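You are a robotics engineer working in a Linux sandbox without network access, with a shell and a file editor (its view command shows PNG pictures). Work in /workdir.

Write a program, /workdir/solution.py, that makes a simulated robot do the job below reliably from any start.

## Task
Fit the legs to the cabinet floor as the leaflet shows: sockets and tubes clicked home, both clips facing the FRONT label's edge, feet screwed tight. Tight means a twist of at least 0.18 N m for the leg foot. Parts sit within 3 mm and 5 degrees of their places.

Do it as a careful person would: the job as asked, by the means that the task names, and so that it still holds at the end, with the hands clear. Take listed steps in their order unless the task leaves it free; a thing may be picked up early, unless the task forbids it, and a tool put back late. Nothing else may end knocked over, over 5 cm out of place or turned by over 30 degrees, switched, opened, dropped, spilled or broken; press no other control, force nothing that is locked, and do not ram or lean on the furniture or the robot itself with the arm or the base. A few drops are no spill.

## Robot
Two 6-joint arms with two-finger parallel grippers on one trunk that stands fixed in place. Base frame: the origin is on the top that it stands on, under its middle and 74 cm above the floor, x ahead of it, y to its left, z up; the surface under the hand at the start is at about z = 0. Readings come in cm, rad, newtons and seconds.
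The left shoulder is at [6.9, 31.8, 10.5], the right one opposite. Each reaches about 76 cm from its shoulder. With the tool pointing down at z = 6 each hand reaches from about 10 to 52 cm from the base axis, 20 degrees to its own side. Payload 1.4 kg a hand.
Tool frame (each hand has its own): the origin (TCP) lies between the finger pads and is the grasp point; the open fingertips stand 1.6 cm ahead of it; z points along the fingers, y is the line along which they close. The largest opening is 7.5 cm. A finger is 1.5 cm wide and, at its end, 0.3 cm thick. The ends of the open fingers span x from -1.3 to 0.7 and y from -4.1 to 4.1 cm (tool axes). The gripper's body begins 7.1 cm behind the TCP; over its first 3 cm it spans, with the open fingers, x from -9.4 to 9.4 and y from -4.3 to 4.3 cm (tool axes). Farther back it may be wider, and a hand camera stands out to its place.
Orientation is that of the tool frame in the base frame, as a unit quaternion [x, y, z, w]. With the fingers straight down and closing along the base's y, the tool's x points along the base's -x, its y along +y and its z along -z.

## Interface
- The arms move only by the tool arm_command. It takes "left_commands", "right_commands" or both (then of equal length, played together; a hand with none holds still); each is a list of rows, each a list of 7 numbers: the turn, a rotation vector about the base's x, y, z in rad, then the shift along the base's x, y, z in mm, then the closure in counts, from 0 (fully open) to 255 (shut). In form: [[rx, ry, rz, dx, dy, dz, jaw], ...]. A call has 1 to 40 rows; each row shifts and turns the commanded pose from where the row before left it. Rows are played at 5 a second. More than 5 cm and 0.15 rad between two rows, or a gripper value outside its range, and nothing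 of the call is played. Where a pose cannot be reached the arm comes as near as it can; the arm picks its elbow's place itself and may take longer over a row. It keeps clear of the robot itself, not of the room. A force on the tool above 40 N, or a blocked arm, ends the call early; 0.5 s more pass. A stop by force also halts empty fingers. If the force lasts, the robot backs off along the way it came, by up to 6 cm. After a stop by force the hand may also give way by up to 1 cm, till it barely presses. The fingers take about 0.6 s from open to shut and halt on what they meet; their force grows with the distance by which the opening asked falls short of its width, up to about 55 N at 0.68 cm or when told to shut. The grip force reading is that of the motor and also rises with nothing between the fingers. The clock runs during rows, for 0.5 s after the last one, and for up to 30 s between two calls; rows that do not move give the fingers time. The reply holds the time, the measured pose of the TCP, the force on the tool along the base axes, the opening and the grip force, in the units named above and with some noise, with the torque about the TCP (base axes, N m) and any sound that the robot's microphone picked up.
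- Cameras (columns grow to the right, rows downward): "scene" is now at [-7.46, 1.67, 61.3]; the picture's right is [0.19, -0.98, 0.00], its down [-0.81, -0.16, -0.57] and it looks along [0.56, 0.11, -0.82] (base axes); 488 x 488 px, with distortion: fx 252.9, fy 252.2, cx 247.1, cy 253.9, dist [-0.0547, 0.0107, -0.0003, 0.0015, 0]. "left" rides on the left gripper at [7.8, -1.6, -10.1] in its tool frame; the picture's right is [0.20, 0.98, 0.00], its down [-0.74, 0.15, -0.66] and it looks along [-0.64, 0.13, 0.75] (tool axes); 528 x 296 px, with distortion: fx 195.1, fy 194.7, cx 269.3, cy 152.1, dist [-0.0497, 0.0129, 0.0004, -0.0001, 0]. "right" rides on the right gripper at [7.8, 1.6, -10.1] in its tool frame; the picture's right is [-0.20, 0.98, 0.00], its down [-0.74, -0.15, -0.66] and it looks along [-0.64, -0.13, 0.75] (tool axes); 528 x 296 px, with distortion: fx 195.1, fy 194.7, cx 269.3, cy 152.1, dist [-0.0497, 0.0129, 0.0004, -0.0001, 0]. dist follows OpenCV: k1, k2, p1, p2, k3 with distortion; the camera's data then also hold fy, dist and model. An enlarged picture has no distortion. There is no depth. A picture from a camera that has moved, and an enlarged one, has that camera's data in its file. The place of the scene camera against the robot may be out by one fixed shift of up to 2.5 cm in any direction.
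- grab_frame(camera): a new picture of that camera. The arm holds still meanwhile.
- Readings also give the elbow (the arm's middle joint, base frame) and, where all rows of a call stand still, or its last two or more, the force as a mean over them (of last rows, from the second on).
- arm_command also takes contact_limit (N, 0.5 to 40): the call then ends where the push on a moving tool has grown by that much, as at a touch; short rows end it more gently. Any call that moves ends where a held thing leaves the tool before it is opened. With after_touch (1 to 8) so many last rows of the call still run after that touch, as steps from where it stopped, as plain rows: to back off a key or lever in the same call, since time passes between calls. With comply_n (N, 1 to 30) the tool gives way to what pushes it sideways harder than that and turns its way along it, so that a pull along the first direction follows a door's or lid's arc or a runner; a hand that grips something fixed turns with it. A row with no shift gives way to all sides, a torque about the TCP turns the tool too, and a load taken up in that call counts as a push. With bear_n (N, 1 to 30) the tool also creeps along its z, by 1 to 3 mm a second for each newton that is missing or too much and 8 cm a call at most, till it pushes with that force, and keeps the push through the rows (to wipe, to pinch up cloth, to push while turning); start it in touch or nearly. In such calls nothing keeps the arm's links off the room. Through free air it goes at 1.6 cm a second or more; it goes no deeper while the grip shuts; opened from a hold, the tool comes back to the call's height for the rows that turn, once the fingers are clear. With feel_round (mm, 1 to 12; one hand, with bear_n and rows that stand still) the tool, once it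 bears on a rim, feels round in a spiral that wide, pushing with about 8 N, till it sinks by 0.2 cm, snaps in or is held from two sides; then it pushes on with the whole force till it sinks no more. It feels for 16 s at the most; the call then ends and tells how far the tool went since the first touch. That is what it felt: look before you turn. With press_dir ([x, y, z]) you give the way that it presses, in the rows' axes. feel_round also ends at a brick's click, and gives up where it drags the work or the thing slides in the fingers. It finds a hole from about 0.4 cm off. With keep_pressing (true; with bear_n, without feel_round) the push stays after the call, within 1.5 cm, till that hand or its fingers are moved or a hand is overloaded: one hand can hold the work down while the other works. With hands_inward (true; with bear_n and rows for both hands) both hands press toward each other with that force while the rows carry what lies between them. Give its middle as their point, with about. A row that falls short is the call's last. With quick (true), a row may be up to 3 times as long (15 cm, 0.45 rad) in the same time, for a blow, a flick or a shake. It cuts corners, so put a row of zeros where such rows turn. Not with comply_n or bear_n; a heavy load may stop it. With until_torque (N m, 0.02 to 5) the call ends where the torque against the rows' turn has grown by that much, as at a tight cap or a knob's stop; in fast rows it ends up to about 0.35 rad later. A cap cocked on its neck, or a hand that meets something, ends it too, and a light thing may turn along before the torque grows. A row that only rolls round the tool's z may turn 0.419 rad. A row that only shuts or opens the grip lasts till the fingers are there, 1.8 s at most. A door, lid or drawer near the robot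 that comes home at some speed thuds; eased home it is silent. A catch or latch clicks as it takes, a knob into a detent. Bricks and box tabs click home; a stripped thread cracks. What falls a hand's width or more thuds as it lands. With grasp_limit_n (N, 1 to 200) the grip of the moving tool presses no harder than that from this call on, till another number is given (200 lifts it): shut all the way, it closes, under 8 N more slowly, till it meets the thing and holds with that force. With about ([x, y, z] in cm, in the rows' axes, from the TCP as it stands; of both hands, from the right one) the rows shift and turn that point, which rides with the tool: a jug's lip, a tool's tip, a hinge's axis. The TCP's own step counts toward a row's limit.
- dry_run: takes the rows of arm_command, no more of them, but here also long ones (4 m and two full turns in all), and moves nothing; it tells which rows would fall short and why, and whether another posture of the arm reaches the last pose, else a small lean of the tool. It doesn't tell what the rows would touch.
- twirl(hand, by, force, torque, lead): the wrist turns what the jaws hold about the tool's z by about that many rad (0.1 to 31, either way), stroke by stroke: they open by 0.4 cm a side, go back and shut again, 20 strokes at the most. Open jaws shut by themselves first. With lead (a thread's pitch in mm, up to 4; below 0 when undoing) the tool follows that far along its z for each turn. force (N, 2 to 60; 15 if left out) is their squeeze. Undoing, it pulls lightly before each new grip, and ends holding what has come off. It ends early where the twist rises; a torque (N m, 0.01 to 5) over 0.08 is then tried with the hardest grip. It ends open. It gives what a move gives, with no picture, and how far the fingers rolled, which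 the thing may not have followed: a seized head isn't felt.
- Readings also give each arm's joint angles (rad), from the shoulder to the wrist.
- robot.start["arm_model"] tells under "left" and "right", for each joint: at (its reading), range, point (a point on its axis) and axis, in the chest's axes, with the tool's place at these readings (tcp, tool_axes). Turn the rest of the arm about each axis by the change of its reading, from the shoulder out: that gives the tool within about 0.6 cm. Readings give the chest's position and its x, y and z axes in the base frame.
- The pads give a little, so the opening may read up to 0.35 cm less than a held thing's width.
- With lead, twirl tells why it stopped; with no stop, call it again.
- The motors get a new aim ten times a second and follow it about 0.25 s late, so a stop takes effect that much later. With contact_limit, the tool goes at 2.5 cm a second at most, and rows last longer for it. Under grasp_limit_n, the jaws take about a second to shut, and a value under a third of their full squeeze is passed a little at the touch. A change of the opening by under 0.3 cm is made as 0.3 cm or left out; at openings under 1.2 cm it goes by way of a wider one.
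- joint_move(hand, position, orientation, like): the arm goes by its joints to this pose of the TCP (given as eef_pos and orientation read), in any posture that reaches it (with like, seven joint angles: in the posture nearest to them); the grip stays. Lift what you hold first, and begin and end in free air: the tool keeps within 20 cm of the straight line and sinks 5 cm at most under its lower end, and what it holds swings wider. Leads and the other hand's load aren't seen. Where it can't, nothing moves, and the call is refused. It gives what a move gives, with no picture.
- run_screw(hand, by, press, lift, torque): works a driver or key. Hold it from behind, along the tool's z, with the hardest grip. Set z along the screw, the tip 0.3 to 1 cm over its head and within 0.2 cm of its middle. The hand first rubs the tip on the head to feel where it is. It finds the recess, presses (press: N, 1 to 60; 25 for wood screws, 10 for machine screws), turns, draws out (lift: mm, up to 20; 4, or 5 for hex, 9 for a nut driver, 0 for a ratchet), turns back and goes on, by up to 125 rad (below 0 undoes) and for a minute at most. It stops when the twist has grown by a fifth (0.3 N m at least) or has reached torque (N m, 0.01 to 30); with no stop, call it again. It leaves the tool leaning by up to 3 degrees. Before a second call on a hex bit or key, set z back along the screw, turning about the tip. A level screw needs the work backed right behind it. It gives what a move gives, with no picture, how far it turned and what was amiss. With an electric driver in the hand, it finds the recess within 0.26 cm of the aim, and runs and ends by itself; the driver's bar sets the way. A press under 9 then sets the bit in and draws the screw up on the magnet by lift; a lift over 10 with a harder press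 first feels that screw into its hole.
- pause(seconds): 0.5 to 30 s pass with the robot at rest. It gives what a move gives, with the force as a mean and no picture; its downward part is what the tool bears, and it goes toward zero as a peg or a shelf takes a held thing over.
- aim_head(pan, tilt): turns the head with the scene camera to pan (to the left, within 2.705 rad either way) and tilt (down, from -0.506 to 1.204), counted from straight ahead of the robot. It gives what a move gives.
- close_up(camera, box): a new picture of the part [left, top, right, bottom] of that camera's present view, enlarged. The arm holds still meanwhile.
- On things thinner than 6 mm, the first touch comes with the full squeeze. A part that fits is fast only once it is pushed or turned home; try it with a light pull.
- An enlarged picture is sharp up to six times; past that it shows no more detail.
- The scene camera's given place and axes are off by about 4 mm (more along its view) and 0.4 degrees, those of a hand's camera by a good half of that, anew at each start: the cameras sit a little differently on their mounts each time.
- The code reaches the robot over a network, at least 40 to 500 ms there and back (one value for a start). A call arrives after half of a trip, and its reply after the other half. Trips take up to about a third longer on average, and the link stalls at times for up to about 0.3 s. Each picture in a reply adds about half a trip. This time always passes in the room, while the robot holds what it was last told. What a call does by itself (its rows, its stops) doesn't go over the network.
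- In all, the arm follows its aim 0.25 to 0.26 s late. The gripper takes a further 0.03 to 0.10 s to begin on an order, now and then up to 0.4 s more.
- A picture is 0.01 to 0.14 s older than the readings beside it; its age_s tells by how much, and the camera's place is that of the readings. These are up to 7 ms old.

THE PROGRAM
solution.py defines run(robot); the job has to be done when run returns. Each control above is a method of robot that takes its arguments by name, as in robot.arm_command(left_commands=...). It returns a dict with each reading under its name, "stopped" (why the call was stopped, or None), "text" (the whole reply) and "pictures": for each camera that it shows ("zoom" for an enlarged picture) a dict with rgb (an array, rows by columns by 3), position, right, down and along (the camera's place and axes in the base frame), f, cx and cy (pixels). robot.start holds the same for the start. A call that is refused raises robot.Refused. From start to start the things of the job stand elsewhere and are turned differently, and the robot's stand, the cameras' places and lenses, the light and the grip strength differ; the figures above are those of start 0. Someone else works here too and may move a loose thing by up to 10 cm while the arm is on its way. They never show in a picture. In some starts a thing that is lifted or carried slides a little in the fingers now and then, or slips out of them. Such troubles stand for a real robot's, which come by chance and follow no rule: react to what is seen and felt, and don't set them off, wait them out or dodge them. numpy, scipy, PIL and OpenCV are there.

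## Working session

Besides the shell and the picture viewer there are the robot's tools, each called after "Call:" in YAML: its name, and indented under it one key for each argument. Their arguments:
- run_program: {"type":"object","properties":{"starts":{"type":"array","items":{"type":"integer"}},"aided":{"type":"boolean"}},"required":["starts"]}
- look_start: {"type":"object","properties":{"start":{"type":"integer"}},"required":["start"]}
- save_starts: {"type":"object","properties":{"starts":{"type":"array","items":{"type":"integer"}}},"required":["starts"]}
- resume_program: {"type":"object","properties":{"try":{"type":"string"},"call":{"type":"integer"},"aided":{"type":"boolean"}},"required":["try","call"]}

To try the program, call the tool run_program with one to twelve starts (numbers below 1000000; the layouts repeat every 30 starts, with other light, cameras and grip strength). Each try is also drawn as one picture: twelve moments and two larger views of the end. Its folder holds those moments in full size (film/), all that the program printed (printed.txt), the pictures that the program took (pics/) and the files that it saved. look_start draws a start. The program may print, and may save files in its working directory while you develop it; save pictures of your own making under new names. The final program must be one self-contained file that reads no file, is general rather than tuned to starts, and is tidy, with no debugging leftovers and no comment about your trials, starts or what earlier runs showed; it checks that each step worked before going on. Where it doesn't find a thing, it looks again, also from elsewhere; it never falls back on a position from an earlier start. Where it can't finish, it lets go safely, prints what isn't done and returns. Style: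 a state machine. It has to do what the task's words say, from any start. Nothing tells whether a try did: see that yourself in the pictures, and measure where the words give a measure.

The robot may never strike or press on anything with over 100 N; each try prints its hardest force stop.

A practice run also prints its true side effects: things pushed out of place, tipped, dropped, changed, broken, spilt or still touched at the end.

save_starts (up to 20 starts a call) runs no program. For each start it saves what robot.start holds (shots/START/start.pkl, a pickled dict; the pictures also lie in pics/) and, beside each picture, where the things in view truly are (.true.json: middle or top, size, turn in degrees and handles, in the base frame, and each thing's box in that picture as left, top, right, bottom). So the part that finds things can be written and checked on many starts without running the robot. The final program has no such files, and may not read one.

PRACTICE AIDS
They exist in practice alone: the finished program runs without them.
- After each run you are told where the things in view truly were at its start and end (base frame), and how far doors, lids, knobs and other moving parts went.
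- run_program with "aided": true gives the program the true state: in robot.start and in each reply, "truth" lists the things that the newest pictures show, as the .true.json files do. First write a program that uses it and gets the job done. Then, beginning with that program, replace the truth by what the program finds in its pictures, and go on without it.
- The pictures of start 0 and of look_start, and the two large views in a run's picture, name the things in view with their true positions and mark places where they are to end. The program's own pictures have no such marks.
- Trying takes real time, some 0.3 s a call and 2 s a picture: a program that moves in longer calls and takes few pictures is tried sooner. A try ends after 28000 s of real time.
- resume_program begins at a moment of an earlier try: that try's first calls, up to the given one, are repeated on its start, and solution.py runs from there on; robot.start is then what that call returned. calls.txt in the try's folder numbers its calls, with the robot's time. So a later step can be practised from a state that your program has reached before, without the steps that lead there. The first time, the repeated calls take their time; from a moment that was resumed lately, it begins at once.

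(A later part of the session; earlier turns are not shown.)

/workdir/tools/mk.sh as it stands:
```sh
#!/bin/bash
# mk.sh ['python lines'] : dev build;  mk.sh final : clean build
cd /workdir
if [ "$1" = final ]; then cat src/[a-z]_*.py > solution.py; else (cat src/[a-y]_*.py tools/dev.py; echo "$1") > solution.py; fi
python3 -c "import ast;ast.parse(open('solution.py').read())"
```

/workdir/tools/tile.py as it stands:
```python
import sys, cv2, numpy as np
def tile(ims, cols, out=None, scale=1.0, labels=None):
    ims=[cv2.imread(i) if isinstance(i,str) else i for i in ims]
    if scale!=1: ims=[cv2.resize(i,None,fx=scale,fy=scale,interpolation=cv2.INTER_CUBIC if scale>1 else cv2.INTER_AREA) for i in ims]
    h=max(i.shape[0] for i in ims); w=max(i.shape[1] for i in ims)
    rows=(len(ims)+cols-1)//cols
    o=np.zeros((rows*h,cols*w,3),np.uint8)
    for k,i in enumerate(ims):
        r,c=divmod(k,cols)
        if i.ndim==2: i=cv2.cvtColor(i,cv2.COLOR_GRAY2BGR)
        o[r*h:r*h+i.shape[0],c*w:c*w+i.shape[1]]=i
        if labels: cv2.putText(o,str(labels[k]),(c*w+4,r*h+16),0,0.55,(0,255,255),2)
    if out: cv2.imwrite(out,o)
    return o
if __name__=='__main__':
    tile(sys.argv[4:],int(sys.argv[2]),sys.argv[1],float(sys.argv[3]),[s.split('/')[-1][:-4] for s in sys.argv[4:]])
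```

```bash
cd /workdir; cat src/j_eyes.py; sed -n 1,330p src/k_job.py
```

```text
# ---------------------------------------------------------------- looking

LOCAL_SLACK = [0.6, 0.6, 0.6, 0.02, 0.02, 0.02]


class Eyes:
    """The three cameras. What a hand's camera finds is given in that arm's own reckoning of where it is."""

    def __init__(self, link, arms, world):
        self.link, self.arms, self.world = link, arms, world
        self.head_shift, self.head_error = np.zeros(3), Pose()
        self.wide = {camera: link.picture(camera) for camera in ("scene", *HANDS)}
        for side, arm in arms.items():
            told = Pose(Rotation.from_quat(arm.read("orientation")).as_matrix(), arm.read("eef_pos"))
            arm.mount = told.inv() @ self.wide[side].told

    def placed(self, camera, view):
        arm = self.arms.get(camera)
        view.pose = arm.pose @ arm.mount @ arm.mount_error if arm else view.told.shifted(self.head_shift) @ self.head_error
        return view

    def look(self, camera):
        self.wide[camera] = self.placed(camera, self.link.picture(camera))
        return self.wide[camera]

    def zoom(self, camera, point, radius):
        wide = self.placed(camera, self.wide[camera])
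        half = min(radius * wide.scale_at(point), wide.size.min() / 2 - 1)
        middle = np.clip(wide.project(point), half, wide.size - half)
        return self.placed(camera, self.link.picture(camera, [*(middle - half), *(middle + half)]))

    def face(self, point):
        """Turns the head toward a point and takes a picture."""
        x, y, z = point - self.wide["scene"].told.p * [1, 0, 1]
        self.link.call("aim_head", pan=math.atan2(y, x), tilt=min(1.2, math.atan2(-z, math.hypot(x, y))))
        return self.look("scene")

    def fingers(self, arm, margin=0.3):
        return Body(gripper_shape(arm.width, margin), arm.pose)

    def robot_bodies(self):
        return POLE + [body for arm in self.arms.values()
                       for body in (*arm_base(arm.kin), *arm_links(arm.kin, arm.angles), self.fingers(arm))]

    def screens(self, arm, point, without=None):
        """The fingers, and what stands near enough to the point to hide it from the hand's camera."""
        near = [body for body in self.world.bodies(without) if np.linalg.norm(body.middle - point) < 22 and body.shape.radius < 8]
        return [self.fingers(arm), *near]

    def part(self, arm, part, without=None):
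        """Where a part that is expected under the hand is, and how well it matches."""
        view = self.zoom(arm.side, part.middle, part.shape.radius + 2.5)
        has_yaw = part.kind.has_yaw(part.pose)
        fit = Fit([view], [part], Pose(None, part.middle), flat_slack(1.5, 0.4 * has_yaw, 0.5, 0.015),
                  self.screens(arm, part.middle, without or part))
        yaws = np.arange(-0.63, 0.64, 0.09) if has_yaw else [0]
        fit.search(2 * view.scale_at(part.middle), [[0, 0, 0, 0, 0, yaw] for yaw in yaws], count=6 if has_yaw else 3)
        return fit.motion @ part.pose, fit.match * (fit.count > 50)

    def parts(self, arm, kinds, around, without=None):
        """The parts in the hand's whole picture that are not known yet. Each likely patch is looked at closely."""
        world, view, found = self.world, self.look(arm.side), []
        screens = world.assembly() + world.furniture() + self.robot_bodies()
        known = [part for part in world.parts if part is not without]
        for patch in PartFinder(view, world, screens, known, around).find(kinds, 10, least=0.25):
            if np.linalg.norm(patch.middle - view.pose.p) < 50:
                close, area = self.zoom(arm.side, patch.middle, 8), patch.middle[:2] + [[-4], [4]]
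                found += PartFinder(close, world, screens, known + found, patch.middle, area).find(kinds, 3)
        return found

    def held(self, arm, kind, hold):
        """The held part's pose in the tool's frame."""
        part = Body(kind.shape, arm.pose @ hold)
        view, fingers = self.zoom(arm.side, part.middle, kind.shape.radius + 1.2), [self.fingers(arm, 0.15)]
        scale, skew = view.scale_at(part.middle), 0.02 if kind.round else 0.06
        fit = Fit([view], [part], arm.pose, [0.5, 0.3, 0.5, skew, 0.08, skew], fingers).search(0.7 * scale)
        if fit.match < 0.62:
            slid = Fit([view], [part], arm.pose, [1.5, 0.3, 1.5, skew, 0.3, 3 * skew], fingers)
            slid.search(2.2 * scale, [[0, 0, 0, 0, lean, 0] for lean in np.arange(-0.6, 0.61, 0.12)], count=6, reaches=(12, 8, 5, 3, 2))
            fit = slid if slid.match > fit.match + 0.04 else fit
        if fit.match < 0.4:
            raise Trouble(f"the {kind.name} in the {arm.side} hand cannot be made out")
        return arm.pose.inv() @ fit.motion @ part.pose

    def site(self, arm, point, screens=(), without=None):
        """The motion that takes the board and its legs to where the hand sees them, or None."""
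        views = [self.look(arm.side), self.zoom(arm.side, point, 6.5)]
        screens, bodies = [self.fingers(arm, 0.4), *screens, *self.world.parts], self.world.assembly(without)
        if without:
            screens.append(Body(without.kind.shape, self.world.board @ without.pose))
        for far in (False, True):
            fit = Fit(views, bodies, Pose(None, point), flat_slack(4, 0.15, 0.6, 0.02) if far else LOCAL_SLACK, screens)
            if far:
                fit.search(70, [[0, 0, 0, 0, 0, yaw] for yaw in np.arange(-0.2, 0.21, 0.04)], count=5, reaches=(12, 8, 5, 3, 2))
            else:
                fit.scan(1.35)
            board, *legs = [body.moved(fit.motion) for body in bodies]
            outline = Fit(views, [board], board.pose, np.zeros(6), screens + legs).refine((3,))
            if fit.count > 60 and fit.match > 0.48 and (outline.match > 0.62 or outline.count < 25):
                return fit.motion
        return None

    def seated(self, view, seat, site, screens):
        """How high over its home a seat's part is seen, how far it is turned, and how well it matches."""
        kind, home, best = seat.kind, site @ self.world.board @ seat.home, (0.0, 0.0, 0.0)
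        screens = [body.moved(site) for body in self.world.assembly(seat)] + list(screens)
        for height, yaw in grid(np.unique([0, kind.loose / 2, kind.loose]), [0] if kind.round else [0, -0.2, 0.2, -0.45, 0.45]):
            fit = Fit([view], [Body(kind.shape, home)], home, [0.06, 0.06, 1.0, 0.01, 0.01, 0.5 * (not kind.round)], screens)
            fit.state = np.array([0, 0, height, 0, 0, yaw])
            fit.refine((10, 6, 4, 3, 2))
            best = max(best, (fit.match * (fit.count > 25), fit.state[2], fit.state[5]))
        return best[1], best[2], best[0]

# ---------------------------------------------------------------- the job

MOST_SETBACKS, MOST_STEPS, MOST_CARRIES, MOST_STROKES = 25, 400, 4, 24
THREAD_LEAD = 0.3 / (2 * np.pi)
RISING_TWIST, LEAST_TWIST, TIGHT_TWIST = 0.28, 0.52, 0.95
CLIP_TOLERANCE = math.radians(3)


class Job:
    """A state machine. Each state is a method that does one step, checks it, and returns the next state."""

    def __init__(self, robot):
        self.link, self.world = Link(robot), World()
        self.arms = {side: Arm(self.link, side) for side in HANDS}
        self.eyes = Eyes(self.link, self.arms, self.world)
        self.planner = Planner(self.world, self.arms)
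        self.calibration = self.calibrated = self.wides = self.tiles = self.robot_in_survey = self.unseen = None
        self.arm = self.sent_to = self.seat = self.part = self.take = self.stand = self.hold = self.origin = self.goal = None
        self.setbacks = self.searches = self.carries = 0

    def run(self, state):
        for _ in range(MOST_STEPS):
            try:
                state = state()
            except Trouble as trouble:
                state = self.retry(trouble, self.recover)
            if state is None:
                return
        self.give_up()

    def retry(self, reason, state=None):
        """Notes a setback and the pose that the hand was sent to, and returns the state to go on with."""
        print(f"Setback: {reason}")
        self.setbacks += 1
        if self.arm:
            self.arm.mishaps.append(self.sent_to)
        return self.give_up if self.setbacks >= MOST_SETBACKS else state or self.choose

    # ---- moves that several states use

    def around(self, arm):
        if self.calibrated:
            return self.planner.around(arm)
        return self.planner.around(arm, floor=10.0, margin=3.0)

    def load(self):
        """Points on the held part, in the tool's frame, with the room that they need."""
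        if self.hold is None:
            return None
        points = self.hold(self.part.shape.corners[::3])
        return np.c_[points, np.full(len(points), 0.5)]

    def park(self, arm):
        if not arm.is_near(arm.rest_angles) and not arm.is_near(STOWED_ANGLES):
            arm.follow(self.around(arm).route(arm.rest_angles, arm.width, self.load() if arm is self.arm else None))

    def stow(self, arm):
        """Folds an arm back, out of the head's sight."""
        if arm.is_near(STOWED_ANGLES):
            return
        if self.world.board:
            self.park(arm)
        else:
            arm.follow(arm.rows_through([arm.angles, Surroundings(arm).lifted(arm.angles, 10)]))
        arm.swing(RAISED_ANGLES, STOWED_ANGLES)

    def travel(self, arm, q, opening=None):
        for other in self.arms.values():
            if other is not arm:
                self.park(other)
        self.arm, self.sent_to = arm, arm.kin.forward(q)
        if arm.is_near(STOWED_ANGLES):
            arm.swing(RAISED_ANGLES)
        arm.follow(self.around(arm).route(q, opening or arm.width, self.load()), opening)

    def let_go(self, rise=HOVER):
        """Opens the hand and draws it straight up."""
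        arm = self.arm
        arm.set_opening(opening_for(arm.width), rows=3)
        self.hold = None
        arm.go_straight(arm.pose.shifted(UP * rise))

    def put_down(self, tool):
        """Lowers the held part, near this pose of the tool, till it bears on something, and lets go."""
        arm = self.arm
        arm.go_straight(tool.shifted(UP * 0.8), step=1.2)
        for height in np.arange(0.4, -1.3, -0.3):
            arm.step_to(tool.shifted(UP * height))
            if height < 0.2 and self.height_over(tool) > height + 0.25:
                break
        arm.exert(arm.angles, 0.0)
        self.let_go()

    def come_down(self, tool, within):
        """Brings the open hand over this pose, and then straight down to it."""
        arm = self.arm
        arm.go_straight(tool.shifted(UP * (HOVER - 0.8)), tool.shifted(UP * 0.6), step=1.6)
        arm.settle(tool.shifted(UP * 0.4), 2 * within, tries=2)
        if arm.settle(tool, within, tries=3) > 0.6:
            raise Trouble(f"the {arm.side} hand did not get down to the {self.seat.kind.name}")

    def close_on(self, pose):
        """Comes down on the part at this pose and grips it."""
        self.come_down(pose @ self.take.tool, 0.18)
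        self.arm.grip(self.take.width)
        self.hold = self.take.tool.inv()

    def sight_site(self, point, without=None):
        """Where the hand sees the board against where it is thought to be; None if it has moved, and is known anew."""
        held = [Body(self.part.shape, self.arm.pose @ self.hold)] if self.hold else []
        site = self.eyes.site(self.arm, point, held, without)
        if site is None:
            raise Trouble(f"the {self.arm.side} hand does not see the board where it was")
        if np.linalg.norm(site(point) - point) < 1.8:
            return site
        seen = site @ self.world.board
        self.world.board = upright([*seen.p[:2], BOARD_TOP], seen.yaw)
        return None

    def tool_at(self, target):
        """The tool's pose that has the held part at the target; a round part is not turned about its axis."""
        part = self.arm.pose @ self.hold
        if self.part.kind.round:
            target = Pose(turn_between(part.axis, target.axis) @ part.R, target.p)
        return target @ self.hold.inv()

    def height_over(self, tool):
        return (self.arm.pose.p - tool.p)[2]

    # ---- states: finding out where things are

    def find_board(self):
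        wides = []
        for y in (self.world.board.p[1] if self.world.board else 0, 40, -40):
            wides.append(self.eyes.face(np.array([30, y, 0])))
            guess = guess_board(map_of(wides, BOARD_TOP))
            if guess:
                return guess
        raise Trouble("the cabinet floor is not in sight")

    def refit_board(self, guess):
        view = self.eyes.zoom("scene", guess.p, 25)
        screens = self.eyes.robot_bodies()
        fit = Fit([view], [body.moved(guess @ self.world.board.inv()) for body in self.world.assembly()], guess, flat_slack(2, 0.05), screens)
        if fit.search(25).match < 0.55:
            raise Trouble("the cabinet floor cannot be made out")
        self.world.board = fit.motion @ guess

    def survey(self):
        for arm in self.arms.values():
            self.stow(arm)
        guess = self.find_board()
        if self.calibrated:
            self.refit_board(guess)
        else:
            self.calibration = Calibration(self.eyes, guess)
            self.calibration.solve()
            self.calibration.add("scene", self.eyes.wide["scene"])
            if not self.calibration.add("scene", self.eyes.zoom("scene", guess.p, 25)):
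                raise Trouble("the cabinet floor cannot be made out")
        self.wides, self.tiles = [], []
        for y in guess.p[1] + np.array([42, 12, -18, -48]):
            self.wides.append(self.eyes.face(np.array([28, y, 0])))
            self.tiles += [(spot, self.eyes.zoom("scene", spot, 25)) for spot in grid([15, 48], [y], [2])]
        self.robot_in_survey = self.eyes.robot_bodies()
        return self.take_stock if self.calibrated else self.calibrate

    def locate_leaflet(self):
        """Finds the leaflet; where none is seen, the room behind the board is kept clear all the same."""
        board = self.world.board
        found = (find_leaflet(self.eyes.placed("scene", self.wides[k]), board) for k in (1, 2))
        self.world.leaflet = next(filter(None, found), upright([board.p[0] + 16, board.p[1], 0]))

    def calibrate(self):
        for view in self.wides:
            self.calibration.add("scene", view, self.robot_in_survey)
        self.world.board = self.calibration.board
        self.locate_leaflet()
        for arm in self.arms.values():
            sightings = 0
            for q in self.planner.calibration_tour(arm, self.around(arm)):
                self.travel(arm, q, FULL_OPENING)
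                sightings += self.calibration.add(arm.side, self.eyes.look(arm.side), [self.eyes.fingers(arm, 0.4)])
                self.world.board = self.calibration.board
            if sightings < 4:
                raise Trouble(f"the {arm.side} hand saw the cabinet floor only {sightings} times")
        self.calibrated = True
        return self.take_stock

    def take_stock(self):
        world, robot = self.world, self.robot_in_survey
        self.locate_leaflet()
        world.holder = find_holder([self.eyes.placed("scene", view) for view in self.wides])
        tiles = [(spot, self.eyes.placed("scene", view)) for spot, view in self.tiles]
        world.parts = find_parts(tiles, world, world.assembly() + world.furniture() + robot)
        self.unseen = Unseen(world)
        self.unseen.strike(self.wides[1].pose.p, robot)
        self.searches = 0
        return self.choose

    def search(self):
        """Looks with a hand's camera where missing parts may be."""
        self.searches += 1
        arm, q = self.planner.next_outlook(self.unseen, self.arm)
        self.travel(arm, q, FULL_OPENING)
        camera = self.eyes.placed(arm.side, self.eyes.wide[arm.side]).pose
        found = self.eyes.parts(arm, self.world.missing(self.world.parts), camera.p + 32 * camera.axis)
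        self.world.parts = merged(self.world, self.world.parts + found)
        self.unseen.strike(camera.p, self.eyes.robot_bodies(), camera)
        return self.choose

    def choose(self):
        world = self.world
        self.seat = seat = next((seat for seat in world.seats if seat.state != "fast"), None)
        if seat is None:
            return self.inspect
        if seat.state == "loose":
            return self.screw if seat.kind is FOOT else self.regrip
        at_hand = [part for part in world.parts if part.kind is seat.kind]
        if world.missing(world.parts) and self.searches < (4 if at_hand else 14):
            return self.search
        if not at_hand:
            raise Trouble(f"no {seat.kind.name} is in sight")
        if self.part not in at_hand:
            self.part = self.planner.choose_part(seat)
        plan = self.planner.plan_pick(self.part, seat)
        if plan is None:
            clearing = self.planner.plan_clearing(self.part)
            if clearing is None:
                return self.shift
            self.part, self.seat, plan = clearing
        self.take, self.stand = plan
        return self.pick

    # ---- states: handling a part

    def approach(self):
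        """Goes over the part and looks at it. Returns where it is seen; None if it has moved, and is known anew."""
        arm, part = self.take.arm, self.part
        self.travel(arm, arm.angles_for((part.pose @ self.take.tool).shifted(UP * HOVER)), self.take.opening)
        seen, match = self.eyes.part(arm, part)
        if match < 0.62:
            for other in self.eyes.parts(arm, [part.kind], part.middle, without=part):
                pose, other_match = self.eyes.part(arm, other, without=part)
                if other_match > match + 0.04:
                    seen, match = pose, other_match
        if match < 0.45:
            self.world.parts.remove(part)
            raise Trouble(f"the {part.kind.name} is no longer at {part.middle.round(1)}")
        change = seen @ part.pose.inv()
        if np.linalg.norm(change(part.middle) - part.middle) < 1.6 and np.linalg.norm(rotvec(change.R)) < 0.25:
            return seen
        part.pose = seen
        return None

    def lift_part(self):
        self.world.parts.remove(self.part)
        self.origin, self.carries = self.arm.pose, 0
        self.arm.go_straight(self.origin.shifted(UP * HOVER))

    def pick(self):
        seen = self.approach()
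        if seen is None:
            return self.choose
        self.close_on(seen)
        self.lift_part()
        return self.carry

    def shift(self):
        """Moves a part that lies awkwardly to a free place, and lets it fall into a better posture there."""
        self.take, goal = self.planner.plan_shift(self.part)
        arm, seen = self.take.arm, self.approach()
        if seen is None:
            return self.choose
        self.come_down(seen @ self.take.tool, 0.3)
        arm.set_opening(0, grasp_limit_n=30)
        if arm.width < 1.0:
            raise Trouble(f"the {arm.side} hand closed beside the {self.part.kind.name}")
        self.take, self.hold, self.stand = self.take._replace(width=arm.width), self.take.tool.inv(), None
        self.lift_part()
        self.travel(arm, arm.angles_for(goal.shifted(UP * 3.0)))
        self.put_down(goal)
        return self.survey

    def carry(self):
        """Takes the held part over its seat, or over a stand where it can be taken anew."""
        arm, part, width = self.arm, self.part, self.take.width
        self.carries += 1
        if self.carries > MOST_CARRIES:
            return self.put_back
        tool = self.planner.plan_put(arm, part, self.hold, width, None if self.stand else self.seat, self.stand)
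        if tool is None:
            tool, self.stand = self.planner.plan_set_down(arm, part, self.hold, width, self.seat)
        if tool is None:
            return self.put_back
        self.travel(arm, arm.angles_for(tool.shifted(UP * (3.0 if self.stand else part.kind.depth + 2))))
        return self.set_down if self.stand else self.align

    def hold_has_changed(self):
        """Measures the hold anew, and tells whether the part has slid so far that the plan for it is void."""
        if not self.arm.holds(self.take.width):
            raise Trouble(f"the {self.part.kind.name} has left the {self.arm.side} hand")
        before, self.hold = self.hold, self.eyes.held(self.arm, self.part.kind, self.hold)
        change = self.hold @ before.inv()
        return np.linalg.norm(change.p) > 1.2 or np.linalg.norm(rotvec(change.R)) > 0.15

    def set_down(self):
        arm, part = self.arm, self.part
        if self.hold_has_changed():
            return self.carry
        site = self.eyes.site(arm, self.stand.p, [Body(part.shape, arm.pose @ self.hold)])
        usable = site and np.linalg.norm(site(self.stand.p) - self.stand.p) < 1.5
        tool = self.tool_at(site @ self.stand if usable else self.stand)
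        self.put_down(tool)
        part.pose, self.stand = self.stand, None
        self.world.parts.append(part)
        return self.choose

    def put_back(self):
        """Lets a part that cannot be placed as it is held down where it came from."""
        lowest = (self.origin @ self.hold)(self.part.shape.corners)[:, 2].min()
        tool = self.origin.shifted(UP * (self.world.level(self.origin.p) - lowest))
        self.travel(self.arm, self.arm.angles_for(tool.shifted(UP * 3.0)))
        self.put_down(tool)
        return self.survey

    def align(self):
        """Brings the held part over its seat, by what the hand's camera sees of both."""
        arm, kind = self.arm, self.part.kind
```

```bash
cd /workdir; sed -n 331,560p src/k_job.py; cat src/z_run.py; cat tools/tplan.py tools/sum.py tools/sub.py
```

```text
        for _ in range(4):
            home = self.world.board @ self.seat.home
            site = None if self.hold_has_changed() else self.sight_site(home(UP * kind.depth))
            if site is None:
                return self.carry
            self.goal = self.tool_at(site @ home)
            error = self.goal @ arm.pose.inv()
            near = np.linalg.norm((self.goal.p - arm.pose.p)[:2]) < 0.5 and np.linalg.norm(rotvec(error.R)) < 0.04
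            arm.go_straight(self.goal.shifted(UP * (kind.depth + 0.9)), step=1.0)
            if near:
                return self.insert
        raise Trouble(f"the {kind.name} could not be brought over its seat")

    def enter(self, goal):
        """Lowers the held part in small steps, each mending the last one's error; tells whether it found the way in."""
        arm, kind = self.arm, self.part.kind
        way_in = min(1.0, kind.depth - kind.loose)
        inside = goal.shifted(UP * (kind.depth - way_in))
        arm.step_to(goal.shifted(UP * (kind.depth + 0.5)))
        for _ in range(4):
            arm.step_to(goal.shifted(UP * (kind.depth + 0.2)))
            if np.linalg.norm((arm.pose.p - goal.p)[:2]) < 0.13:
                break
        for share in (0.2, 0.6, 1.0):
            level = goal.shifted(UP * (kind.depth - share * way_in))
            arm.step_to(level)
            if self.height_over(level) > 0.3:
                break
        if self.height_over(inside) > 0.45 * way_in:
            arm.bear([arm.angles_for(inside)] * 2, 4.0)
        return self.height_over(inside) <= 0.45 * way_in

    def slide_down(self):
        """Slides a part that has found the way in down to where it rests, wiggling it if it sticks."""
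        arm, rest = self.arm, self.goal.shifted(UP * (self.part.kind.loose - 0.1))
        if self.height_over(rest) > 0.38:
            arm.bear(arm.straight_path(rest, step=0.7), 2.0)
        for radius, push in ((0.2, 5.0), (0.4, 8.0)):
            if self.height_over(rest) > 0.38:
                circle = [rest.shifted(radius * turn_about(UP, angle) @ AHEAD) for angle in np.arange(0, 7, 0.7)]
                arm.bear([arm.angles_for(pose) for pose in circle + [rest]], push)
        return self.height_over(rest) <= 0.38

    def insert(self):
        arm, seat, kind = self.arm, self.seat, self.part.kind
        self.link.sounds.clear()
        asides = [np.zeros(3)] + [0.33 * turn_about(UP, angle) @ AHEAD for angle in np.radians([0, 180, 60, 240, 120, 300])]
        self.goal = next(filter(self.enter, map(self.goal.shifted, asides)), None)
        if self.goal is None or not self.slide_down() or not arm.holds(self.take.width):
            raise Trouble(f"{seat} did not go in")
        seat.state = "loose"
        if kind is CLIP:
            return self.set_clip
        if kind is not FOOT and press_costs(arm, self.goal[None], spare=0.04)[0] < NO_WAY:
            return self.press
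        arm.exert(arm.angles, 0.0)
        self.let_go()
        return self.choose

    def regrip(self):
        """Takes a part anew where it sits, to push it home or to turn it."""
        seat = self.seat
        self.part = Part(seat.kind, self.world.board @ seat.pose)
        self.take = self.planner.plan_regrip(seat, self.part.pose)
        arm = self.take.arm
        self.travel(arm, arm.angles_for((self.part.pose @ self.take.tool).shifted(UP * HOVER)), self.take.opening)
        site = self.sight_site(self.part.middle, without=seat)
        if site is None:
            return self.regrip
        height, yaw, match = self.sight_seated(site)
        home = site @ self.world.board @ seat.home
        self.close_on(home @ upright(UP * height, yaw))
        self.goal = home @ self.take.tool
        self.link.sounds.clear()
        return self.set_clip if seat.kind is CLIP else self.press

    def sight_seated(self, site):
        seat, arm = self.seat, self.arm
        middle = (site @ self.world.board @ seat.pose)(seat.kind.shape.middle)
        view = self.eyes.zoom(arm.side, middle, seat.kind.shape.radius + 1.5)
        height, yaw, match = self.eyes.seated(view, seat, site, [self.eyes.fingers(arm)])
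        if match < 0.4:
            seat.state = "empty"
            raise Trouble(f"{seat} is not in its seat")
        return height, yaw, match

    def press(self):
        """Pushes a socket or a tube down, harder and harder, till it clicks."""
        arm, q = self.arm, self.arm.angles_for(self.goal)
        for force in PRESS_FORCES:
            if self.link.heard_snap() or arm.exert(q, force)["stopped"]:
                break
        arm.exert(q, 0.0)
        self.let_go()
        if not self.link.heard_snap():
            return self.retry(f"{self.seat} did not click")
        self.seat.state = "fast"
        return self.choose

    def set_clip(self):
        """Seats the clip on the tube's collar, facing the front, and looks at it."""
        arm, seat = self.arm, self.seat
        arm.bear(arm.straight_path(self.goal), 6.0)
        arm.exert(arm.angles, 0.0)
        self.let_go(CLIP.depth + 1.5)
        site = self.sight_site((self.world.board @ seat.home).p, without=seat) or Pose()
        height, seat.yaw, _ = self.sight_seated(site)
        if abs(seat.yaw) < CLIP_TOLERANCE and height < 0.2:
            seat.state = "fast"
        return self.choose

    def screw(self):
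        """Turns a foot down, stroke by stroke, till it stops; tightens it, and looks whether it is down."""
        seat = self.seat
        arm, lean, first, last = self.planner.plan_strokes(seat)
        centre = (self.world.board @ seat.home)(UP * FOOT.grips[0].height)
        start = Pose(tool_turn(first, lean), centre)
        self.travel(arm, self.around(arm).lifted(arm.angles_for(start.shifted(UP * FOOT.loose)), 4.0), FULL_OPENING)
        site = self.sight_site(centre, without=seat)
        if site is None:
            return self.screw
        tight = self.turn_down(site @ start, first - last, self.sight_seated(site)[0])
        arm.set_opening(FULL_OPENING, rows=2)
        arm.follow(arm.rows_through([arm.angles, self.around(arm).lifted(arm.angles, 4.0)], step=2.0))
        if self.sight_seated(self.sight_site(centre, without=seat) or Pose())[0] > 0.17 or not tight:
            return self.retry(f"{seat} is not tight yet")
        seat.state = "fast"
        return self.choose

    def turn_down(self, start, sweep, height):
        """Turns a foot that stands so high clockwise, in strokes that begin at start; tells whether it came to a stop.
        The strokes are quick while the foot is surely free, and then feel for its stop.
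        Each shows where the foot's axis truly is, since the hand turns about it."""
        arm, turned = self.arm, 0.0

        def stroke(end, sink, step):
            shares = eased(math.ceil(abs(end - turned) / step + 2))
            tools = Pose(turn_about(-UP, turned + shares * (end - turned)) @ start.R,
                         start.p + np.outer(np.maximum(height - shares * sink, 0), UP))
            return [arm.angles_for(tools[k]) for k in range(len(shares))]

        self.come_down(start.shifted(UP * height), 0.4)
        for _ in range(MOST_STROKES):
            sink = THREAD_LEAD * (sweep - turned)
            free = height - sink > 0.12
            arm.grip(FOOT.grips[0].width, 22)
            gripped, pace = arm.pose, dict(quick=True) if free else dict(until_torque=0.35)
            stopped = arm.bear(stroke(sweep, sink, 0.26 if free else 0.135), 3.0, **pace)["stopped"]
            if (stopped or arm.read("moment")[2] > RISING_TWIST) and self.tighten():
                return True
            reached = sweep / 2 + wrap(-Pose(arm.pose.R @ start.R.T).yaw - sweep / 2)
            if not stopped and reached - turned > 1.5:
                start.p[:2] += np.clip(0.8 * (turning_point(gripped, arm.pose) - start.p[:2]), -0.35, 0.35)
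            height, turned = height - THREAD_LEAD * (reached - turned), reached
            arm.set_opening(FULL_OPENING, rows=2)
            if height < -0.45:
                break
            back = 0.0 if sweep - turned < 0.6 else turned
            arm.follow(stroke(back, 0.0, 0.26), quick=True)
            turned = back
        return False

    def tighten(self):
        """Twists the foot with the hardest grip, and tells whether it held against the twist."""
        arm = self.arm
        arm.grip(FOOT.grips[0].width)
        for _ in range(5):
            arm.exert(arm.angles, 6.0, TIGHT_TWIST)
            if not RISING_TWIST < arm.read("moment")[2] < LEAST_TWIST:
                break
        tight = arm.read("moment")[2] >= LEAST_TWIST
        arm.exert(arm.angles, 0.0)
        return tight

    # ---- states: ending and mending

    def inspect(self):
        """With the hands clear, looks at each leg's foot and clip."""
        world = self.world
        for arm in self.arms.values():
            self.park(arm)
        self.refit_board(self.find_board())
        robot = self.eyes.robot_bodies()
        for leg, hole in enumerate(world.board(HOLES)):
            view = self.eyes.zoom("scene", hole + UP * 6, 8)
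            site = Fit([view], world.assembly(), Pose(None, hole), LOCAL_SLACK, robot).search(15).motion
            for seat in world.seats:
                if seat.leg == leg and seat.kind in (CLIP, FOOT):
                    height, seat.yaw, match = self.eyes.seated(view, seat, site, robot)
                    if match > 0.45 and (height > 0.3 or abs(seat.yaw) > 1.5 * CLIP_TOLERANCE):
                        seat.state = "loose"
        if any(seat.state != "fast" for seat in world.seats):
            return self.choose
        print("Done: all four legs are fitted.")
        return None

    def recover(self):
        """Gets the hand clear after a setback. A part that is still held is carried on; else everything is looked at anew."""
        arm = self.arm
        if arm is None:
            return self.survey
        if self.hold and arm.holds(self.take.width) and self.seat.state == "empty":
            arm.follow(arm.rows_through([arm.angles, self.around(arm).lifted(arm.angles, self.part.kind.depth + 2)], step=2.0))
            return self.carry
        self.hold = None
        if not arm.is_near(STOWED_ANGLES):
            arm.set_opening(max(arm.width, self.take.opening if self.take else 0), rows=2)
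            arm.follow(arm.rows_through([arm.angles, self.around(arm).lifted(arm.angles, HOVER)], step=2.0))
        return self.survey

    def give_up(self):
        try:
            if self.hold and self.seat.state == "empty" and self.arm.holds(self.take.width):
                self.put_back()
            if self.arm and self.arm.jaw > 250:
                self.let_go()
            for arm in self.arms.values() if self.world.board else ():
                self.park(arm)
        except Trouble as trouble:
            print(f"The hands could not be cleared: {trouble}")
        print("Not done: " + ", ".join(str(seat) for seat in self.world.seats if seat.state != "fast") + ".")


def run(robot):
    job = Job(robot)
    job.run(job.survey)
from lib import *
import glob
NM={'leg socket':SOCKET,'leg tube':TUBE,'leg foot':FOOT,'toe kick clip':CLIP}
def layout(s):
    T={}
    for fn in glob.glob(f'../shots/{s}/pics/*.true.json'):
        for t in json.load(open(fn))['things']: T[(t['name'],tuple(t['centre']))]=t
    for fn in glob.glob(f'../runs/017_start{s}/log.pkl'):
        for e in pickle.load(open(fn,'rb')):
            for t in e['truth']: T[(t['name'],tuple(t['centre']))]=t
    W=World()
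    for t in T.values():
        c=np.array(t['centre']); y=np.radians(t['yaw'])
        if 'cabinet' in t['name']: W.board=upright([*c[:2],2]); W.leaflet=upright([c[0]+18.5,c[1],0])
        if 'holder' in t['name']: W.holder=upright([*c[:2],2.2],y)
        if t['name'] in NM:
            k=NM[t['name']]; z=max(0,t['foot_top_z'][0])
            if k is CLIP: P=upright([c[0]-.75*np.sin(y),c[1]+.75*np.cos(y),0],y-np.pi/2)
            elif t['tilt']>20: P=upright([*c[:2],0],y+np.pi)@k.postures[1]
            else: P=upright([*c[:2],z])
            W.parts.append(Part(k,P))
    return W
class FakeRobot:
    def __init__(s,n): s.start=pickle.load(open(f'../shots/{n}/start.pkl','rb'))
def setq(a,q): a.link.readings[a.side+'_joint angles']=a.kin.to_reading(q)
def tilt(P): return round(math.degrees(math.acos(min(1,-P.axis[2]))))
def sim(s,verbose=False):
    W=layout(s); link=Link(FakeRobot(s)); arms={h:Arm(link,h) for h in HANDS}; PL=Planner(W,arms); out=[]; rows=0; t0=time.time()
    for a in arms.values(): setq(a,a.rest_angles)
    def go(a,P,op,load=None):
        nonlocal rows
        q=a.angles_for(P); r=PL.around(a).route(q,op,load); rows+=len(r); setq(a,q)
    for seat in W.seats:
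        k=seat.kind; G=grasps_of(k); line=''
        if not [p for p in W.parts if p.kind is k]: seat.state='fast'; out.append('-'); continue
        try:
            part=PL.choose_part(seat)
            for n in range(5):
                pl=PL.plan_pick(part,seat)
                if pl is None: raise Trouble('no pick %s'%part.middle)
                tk,stand=pl; a=tk.arm; tool=part.pose@tk.tool; hold=tk.tool.inv(); w=tk.width
                go(a,tool.shifted(UP*HOVER),opening_for(w)); W.parts.remove(part)
                put=PL.plan_put(a,part,hold,w,None if stand else seat,stand)
                if put is None: raise Trouble('put None %s stand %s opening %.1f width %.1f'%(a.side,stand and stand.p,tk.opening,w))
                go(a,put.shifted(UP*(HOVER if stand else k.depth+2)),w,np.c_[hold(k.shape.corners[::4]),np.full(len(k.shape.corners[::4]),.5)])
                line+='%s%d/%d>%d'%(a.side[0].upper(),tilt(tk.tool),tilt(tool),tilt(put))
                if not stand: break
                line+='@%d,%d '%tuple(stand.p[:2]); part.pose=stand; W.parts.append(part)
            seat.state='loose'
            if k in(SOCKET,TUBE) and press_costs(a,put[None])[0]>=NO_WAY:
                tk=PL.plan_regrip(seat,W.board@seat.pose); line+=' re%s%d'%(tk.arm.side[0].upper(),tilt(tk.tool))
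            if k is FOOT:
                a,lean,h0,h1=PL.plan_strokes(seat); line+=' s%s%d:%.1f'%(a.side[0].upper(),round(np.degrees(lean)),h0-h1)
        except Trouble as e: line+=' !!'+str(e); W.parts=[p for p in W.parts if p is not part]
        seat.state='fast'; out.append(line)
    print(s,W.board.p[:2],'%.0fs'%(time.time()-t0),'rows',rows)
    for a,b in ((0,4),(4,8),(8,10),(10,14)): print('    ',' | '.join(out[a:b]))
if __name__=='__main__':
    for k in KINDS: t0=time.time(); g=grasps_of(k); print(k.name,len(g.widths),g.families.max()+1,round(time.time()-t0,2))
    for s in map(int,sys.argv[1:]): sim(s)
"sum.py RUNPREFIX... [-cN]: setbacks with context"
import sys,glob,re
c=int(next((a[2:] for a in sys.argv if a.startswith('-c')),2))
for a in sys.argv[1:]:
  if a.startswith('-'): continue
  for run in sorted(glob.glob('/workdir/runs/'+a+'*')):
    try: L=[l.rstrip() for l in open(run+'/log.txt')]
    except FileNotFoundError: continue
    n=lambda w: sum(bool(re.match(r'\[\d+\] t=\d+ '+w,l)) for l in L)
    print('==',run.split('/')[-1],' '.join('%s %d'%(w.lower(),n(w)) for w in 'SURVEY SEARCH PICK SET_DOWN REGRIP SCREW PUT_BACK'.split() if n(w)),'miss',sum('enter False' in l for l in L),'|',' '.join(x[:150] for x in L[-2:] if not x.startswith(' ')))
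    k=0
    for i,l in enumerate(L):
        if k>=8: break
        if l.startswith(('Setback','Traceback')) or ('~' in l and not re.search('None (heard: snap|stops so)|torque grew',l)):
            k+=1; st=next((x for x in L[i::-1] if x.startswith('[')),'')
            if l.startswith('Setback'):
                print('  ',st[:130])
                for x in L[max(0,i-c):i]:
                    if not x.startswith('['): print('     ',x.strip()[:150])
            print('    >',l.strip()[:170])
def sub(f,a,b,n=1):
    f='/workdir/src/'+f; s=open(f).read(); assert s.count(a)>=1,(f,a)
    assert n==0 or s.count(a)==1,('many',f,a)
    open(f,'w').write(s.replace(a,b))
```

```bash
cd /workdir; tools/mk.sh ""; cd tools; cat lib.py | head -30; (python3 tplan.py 0 1 2 3 4 5 6 7 8 9 > /tmp/tp0.txt 2>&1 &) ; python3 tplan.py 10 11 12 13 14 15 16 17 18 19 > /tmp/tp1.txt 2>&1; sleep 20; grep -c . /tmp/tp0.txt /tmp/tp1.txt; grep '!!' /tmp/tp0.txt /tmp/tp1.txt; grep -i error /tmp/tp?.txt; grep rows /tmp/tp?.txt
```

```text
import glob,os
_src=''.join(open(f).read() for f in sorted(glob.glob('/workdir/src/[a-y]_*.py')))
open('/tmp/libsrc.py','w').write(_src)
exec(compile(_src,'/tmp/libsrc.py','exec'))
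import pickle,json,sys,time
np.set_printoptions(precision=3,suppress=True,linewidth=170)
from tile import tile
def readpose(e,h): return Pose(Rotation.from_quat(e['read'][h+'_orientation']).as_matrix(),e['read'][h+'_eef_pos'])
def draw(view,bodies,screens=(),scale=1,gamma=0.7,col=(0,0,255),gap=4,im=None):
    if im is None:
        im=(255*(view.rgb[...,::-1]/255.)**gamma).astype(np.uint8)
        im=cv2.resize(im,None,fx=scale,fy=scale,interpolation=cv2.INTER_CUBIC)
    if bodies:
        p,d=seen_edges(view,bodies,screens,gap)
        for u in (view.project(p)+.5)*scale-.5: im[int(round(u[1])),int(round(u[0]))]=col; im[int(round(u[1])),int(round(u[0]))+1]=col if scale>1 else im[int(round(u[1])),int(round(u[0]))+1]
    return im
def kins():
    d=pickle.load(open('/workdir/shots/1/start.pkl','rb'))
    return {h:Kinematics(d['arm_model'][h],[0,0,10.5]) for h in HANDS}
def perr(A,B):
    "A relative to B in world axes: mm, deg"
    return np.r_[(A.p-B.p)*10,np.degrees(rotvec(A.R@B.R.T))]
_G=globals()
class _U(pickle.Unpickler):
    def find_class(s,m,n): return _G[n] if n in _G and not m.startswith(('numpy','builtins')) else super().find_class(m,n)
    def persistent_load(s,n): return None if n=='robot' else eval(n,_G)
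def unp(pattern):
    return _U(open(sorted(glob.glob('/workdir/runs/'+pattern))[0],'rb')).load()
def crop(view,bodies,screens=(),size=700,r=None,dots=True,gamma=0.6):
    b=bodies[0]; c=view.project(b.middle); r=r or b.shape.radius*view.scale_at(b.middle)*1.05; k=size/2/r
/tmp/tp0.txt:54
/tmp/tp1.txt:54
/tmp/tp0.txt:0 [32. 21.] 20s rows 456
/tmp/tp0.txt:1 [ 32. -19.] 22s rows 475
/tmp/tp0.txt:2 [ 32. -19.] 28s rows 505
/tmp/tp0.txt:3 [ 32. -19.] 31s rows 556
/tmp/tp0.txt:4 [ 32. -19.] 38s rows 523
/tmp/tp0.txt:5 [ 32. -19.] 30s rows 485
/tmp/tp0.txt:6 [ 32. -19.] 21s rows 476
/tmp/tp0.txt:7 [ 27. -19.] 23s rows 404
/tmp/tp0.txt:8 [ 32. -19.] 23s rows 457
/tmp/tp0.txt:9 [ 32. -14.] 21s rows 409
/tmp/tp1.txt:10 [32. -9.] 57s rows 594
/tmp/tp1.txt:11 [ 32. -19.] 22s rows 478
/tmp/tp1.txt:12 [32. 21.] 23s rows 478
/tmp/tp1.txt:13 [32. 21.] 21s rows 429
/tmp/tp1.txt:14 [32. -9.] 22s rows 440
/tmp/tp1.txt:15 [ 32. -19.] 21s rows 528
/tmp/tp1.txt:16 [ 27. -19.] 22s rows 519
/tmp/tp1.txt:17 [ 32. -19.] 23s rows 473
/tmp/tp1.txt:18 [ 32. -19.] 24s rows 486
/tmp/tp1.txt:19 [ 32. -19.] 28s rows 450
```

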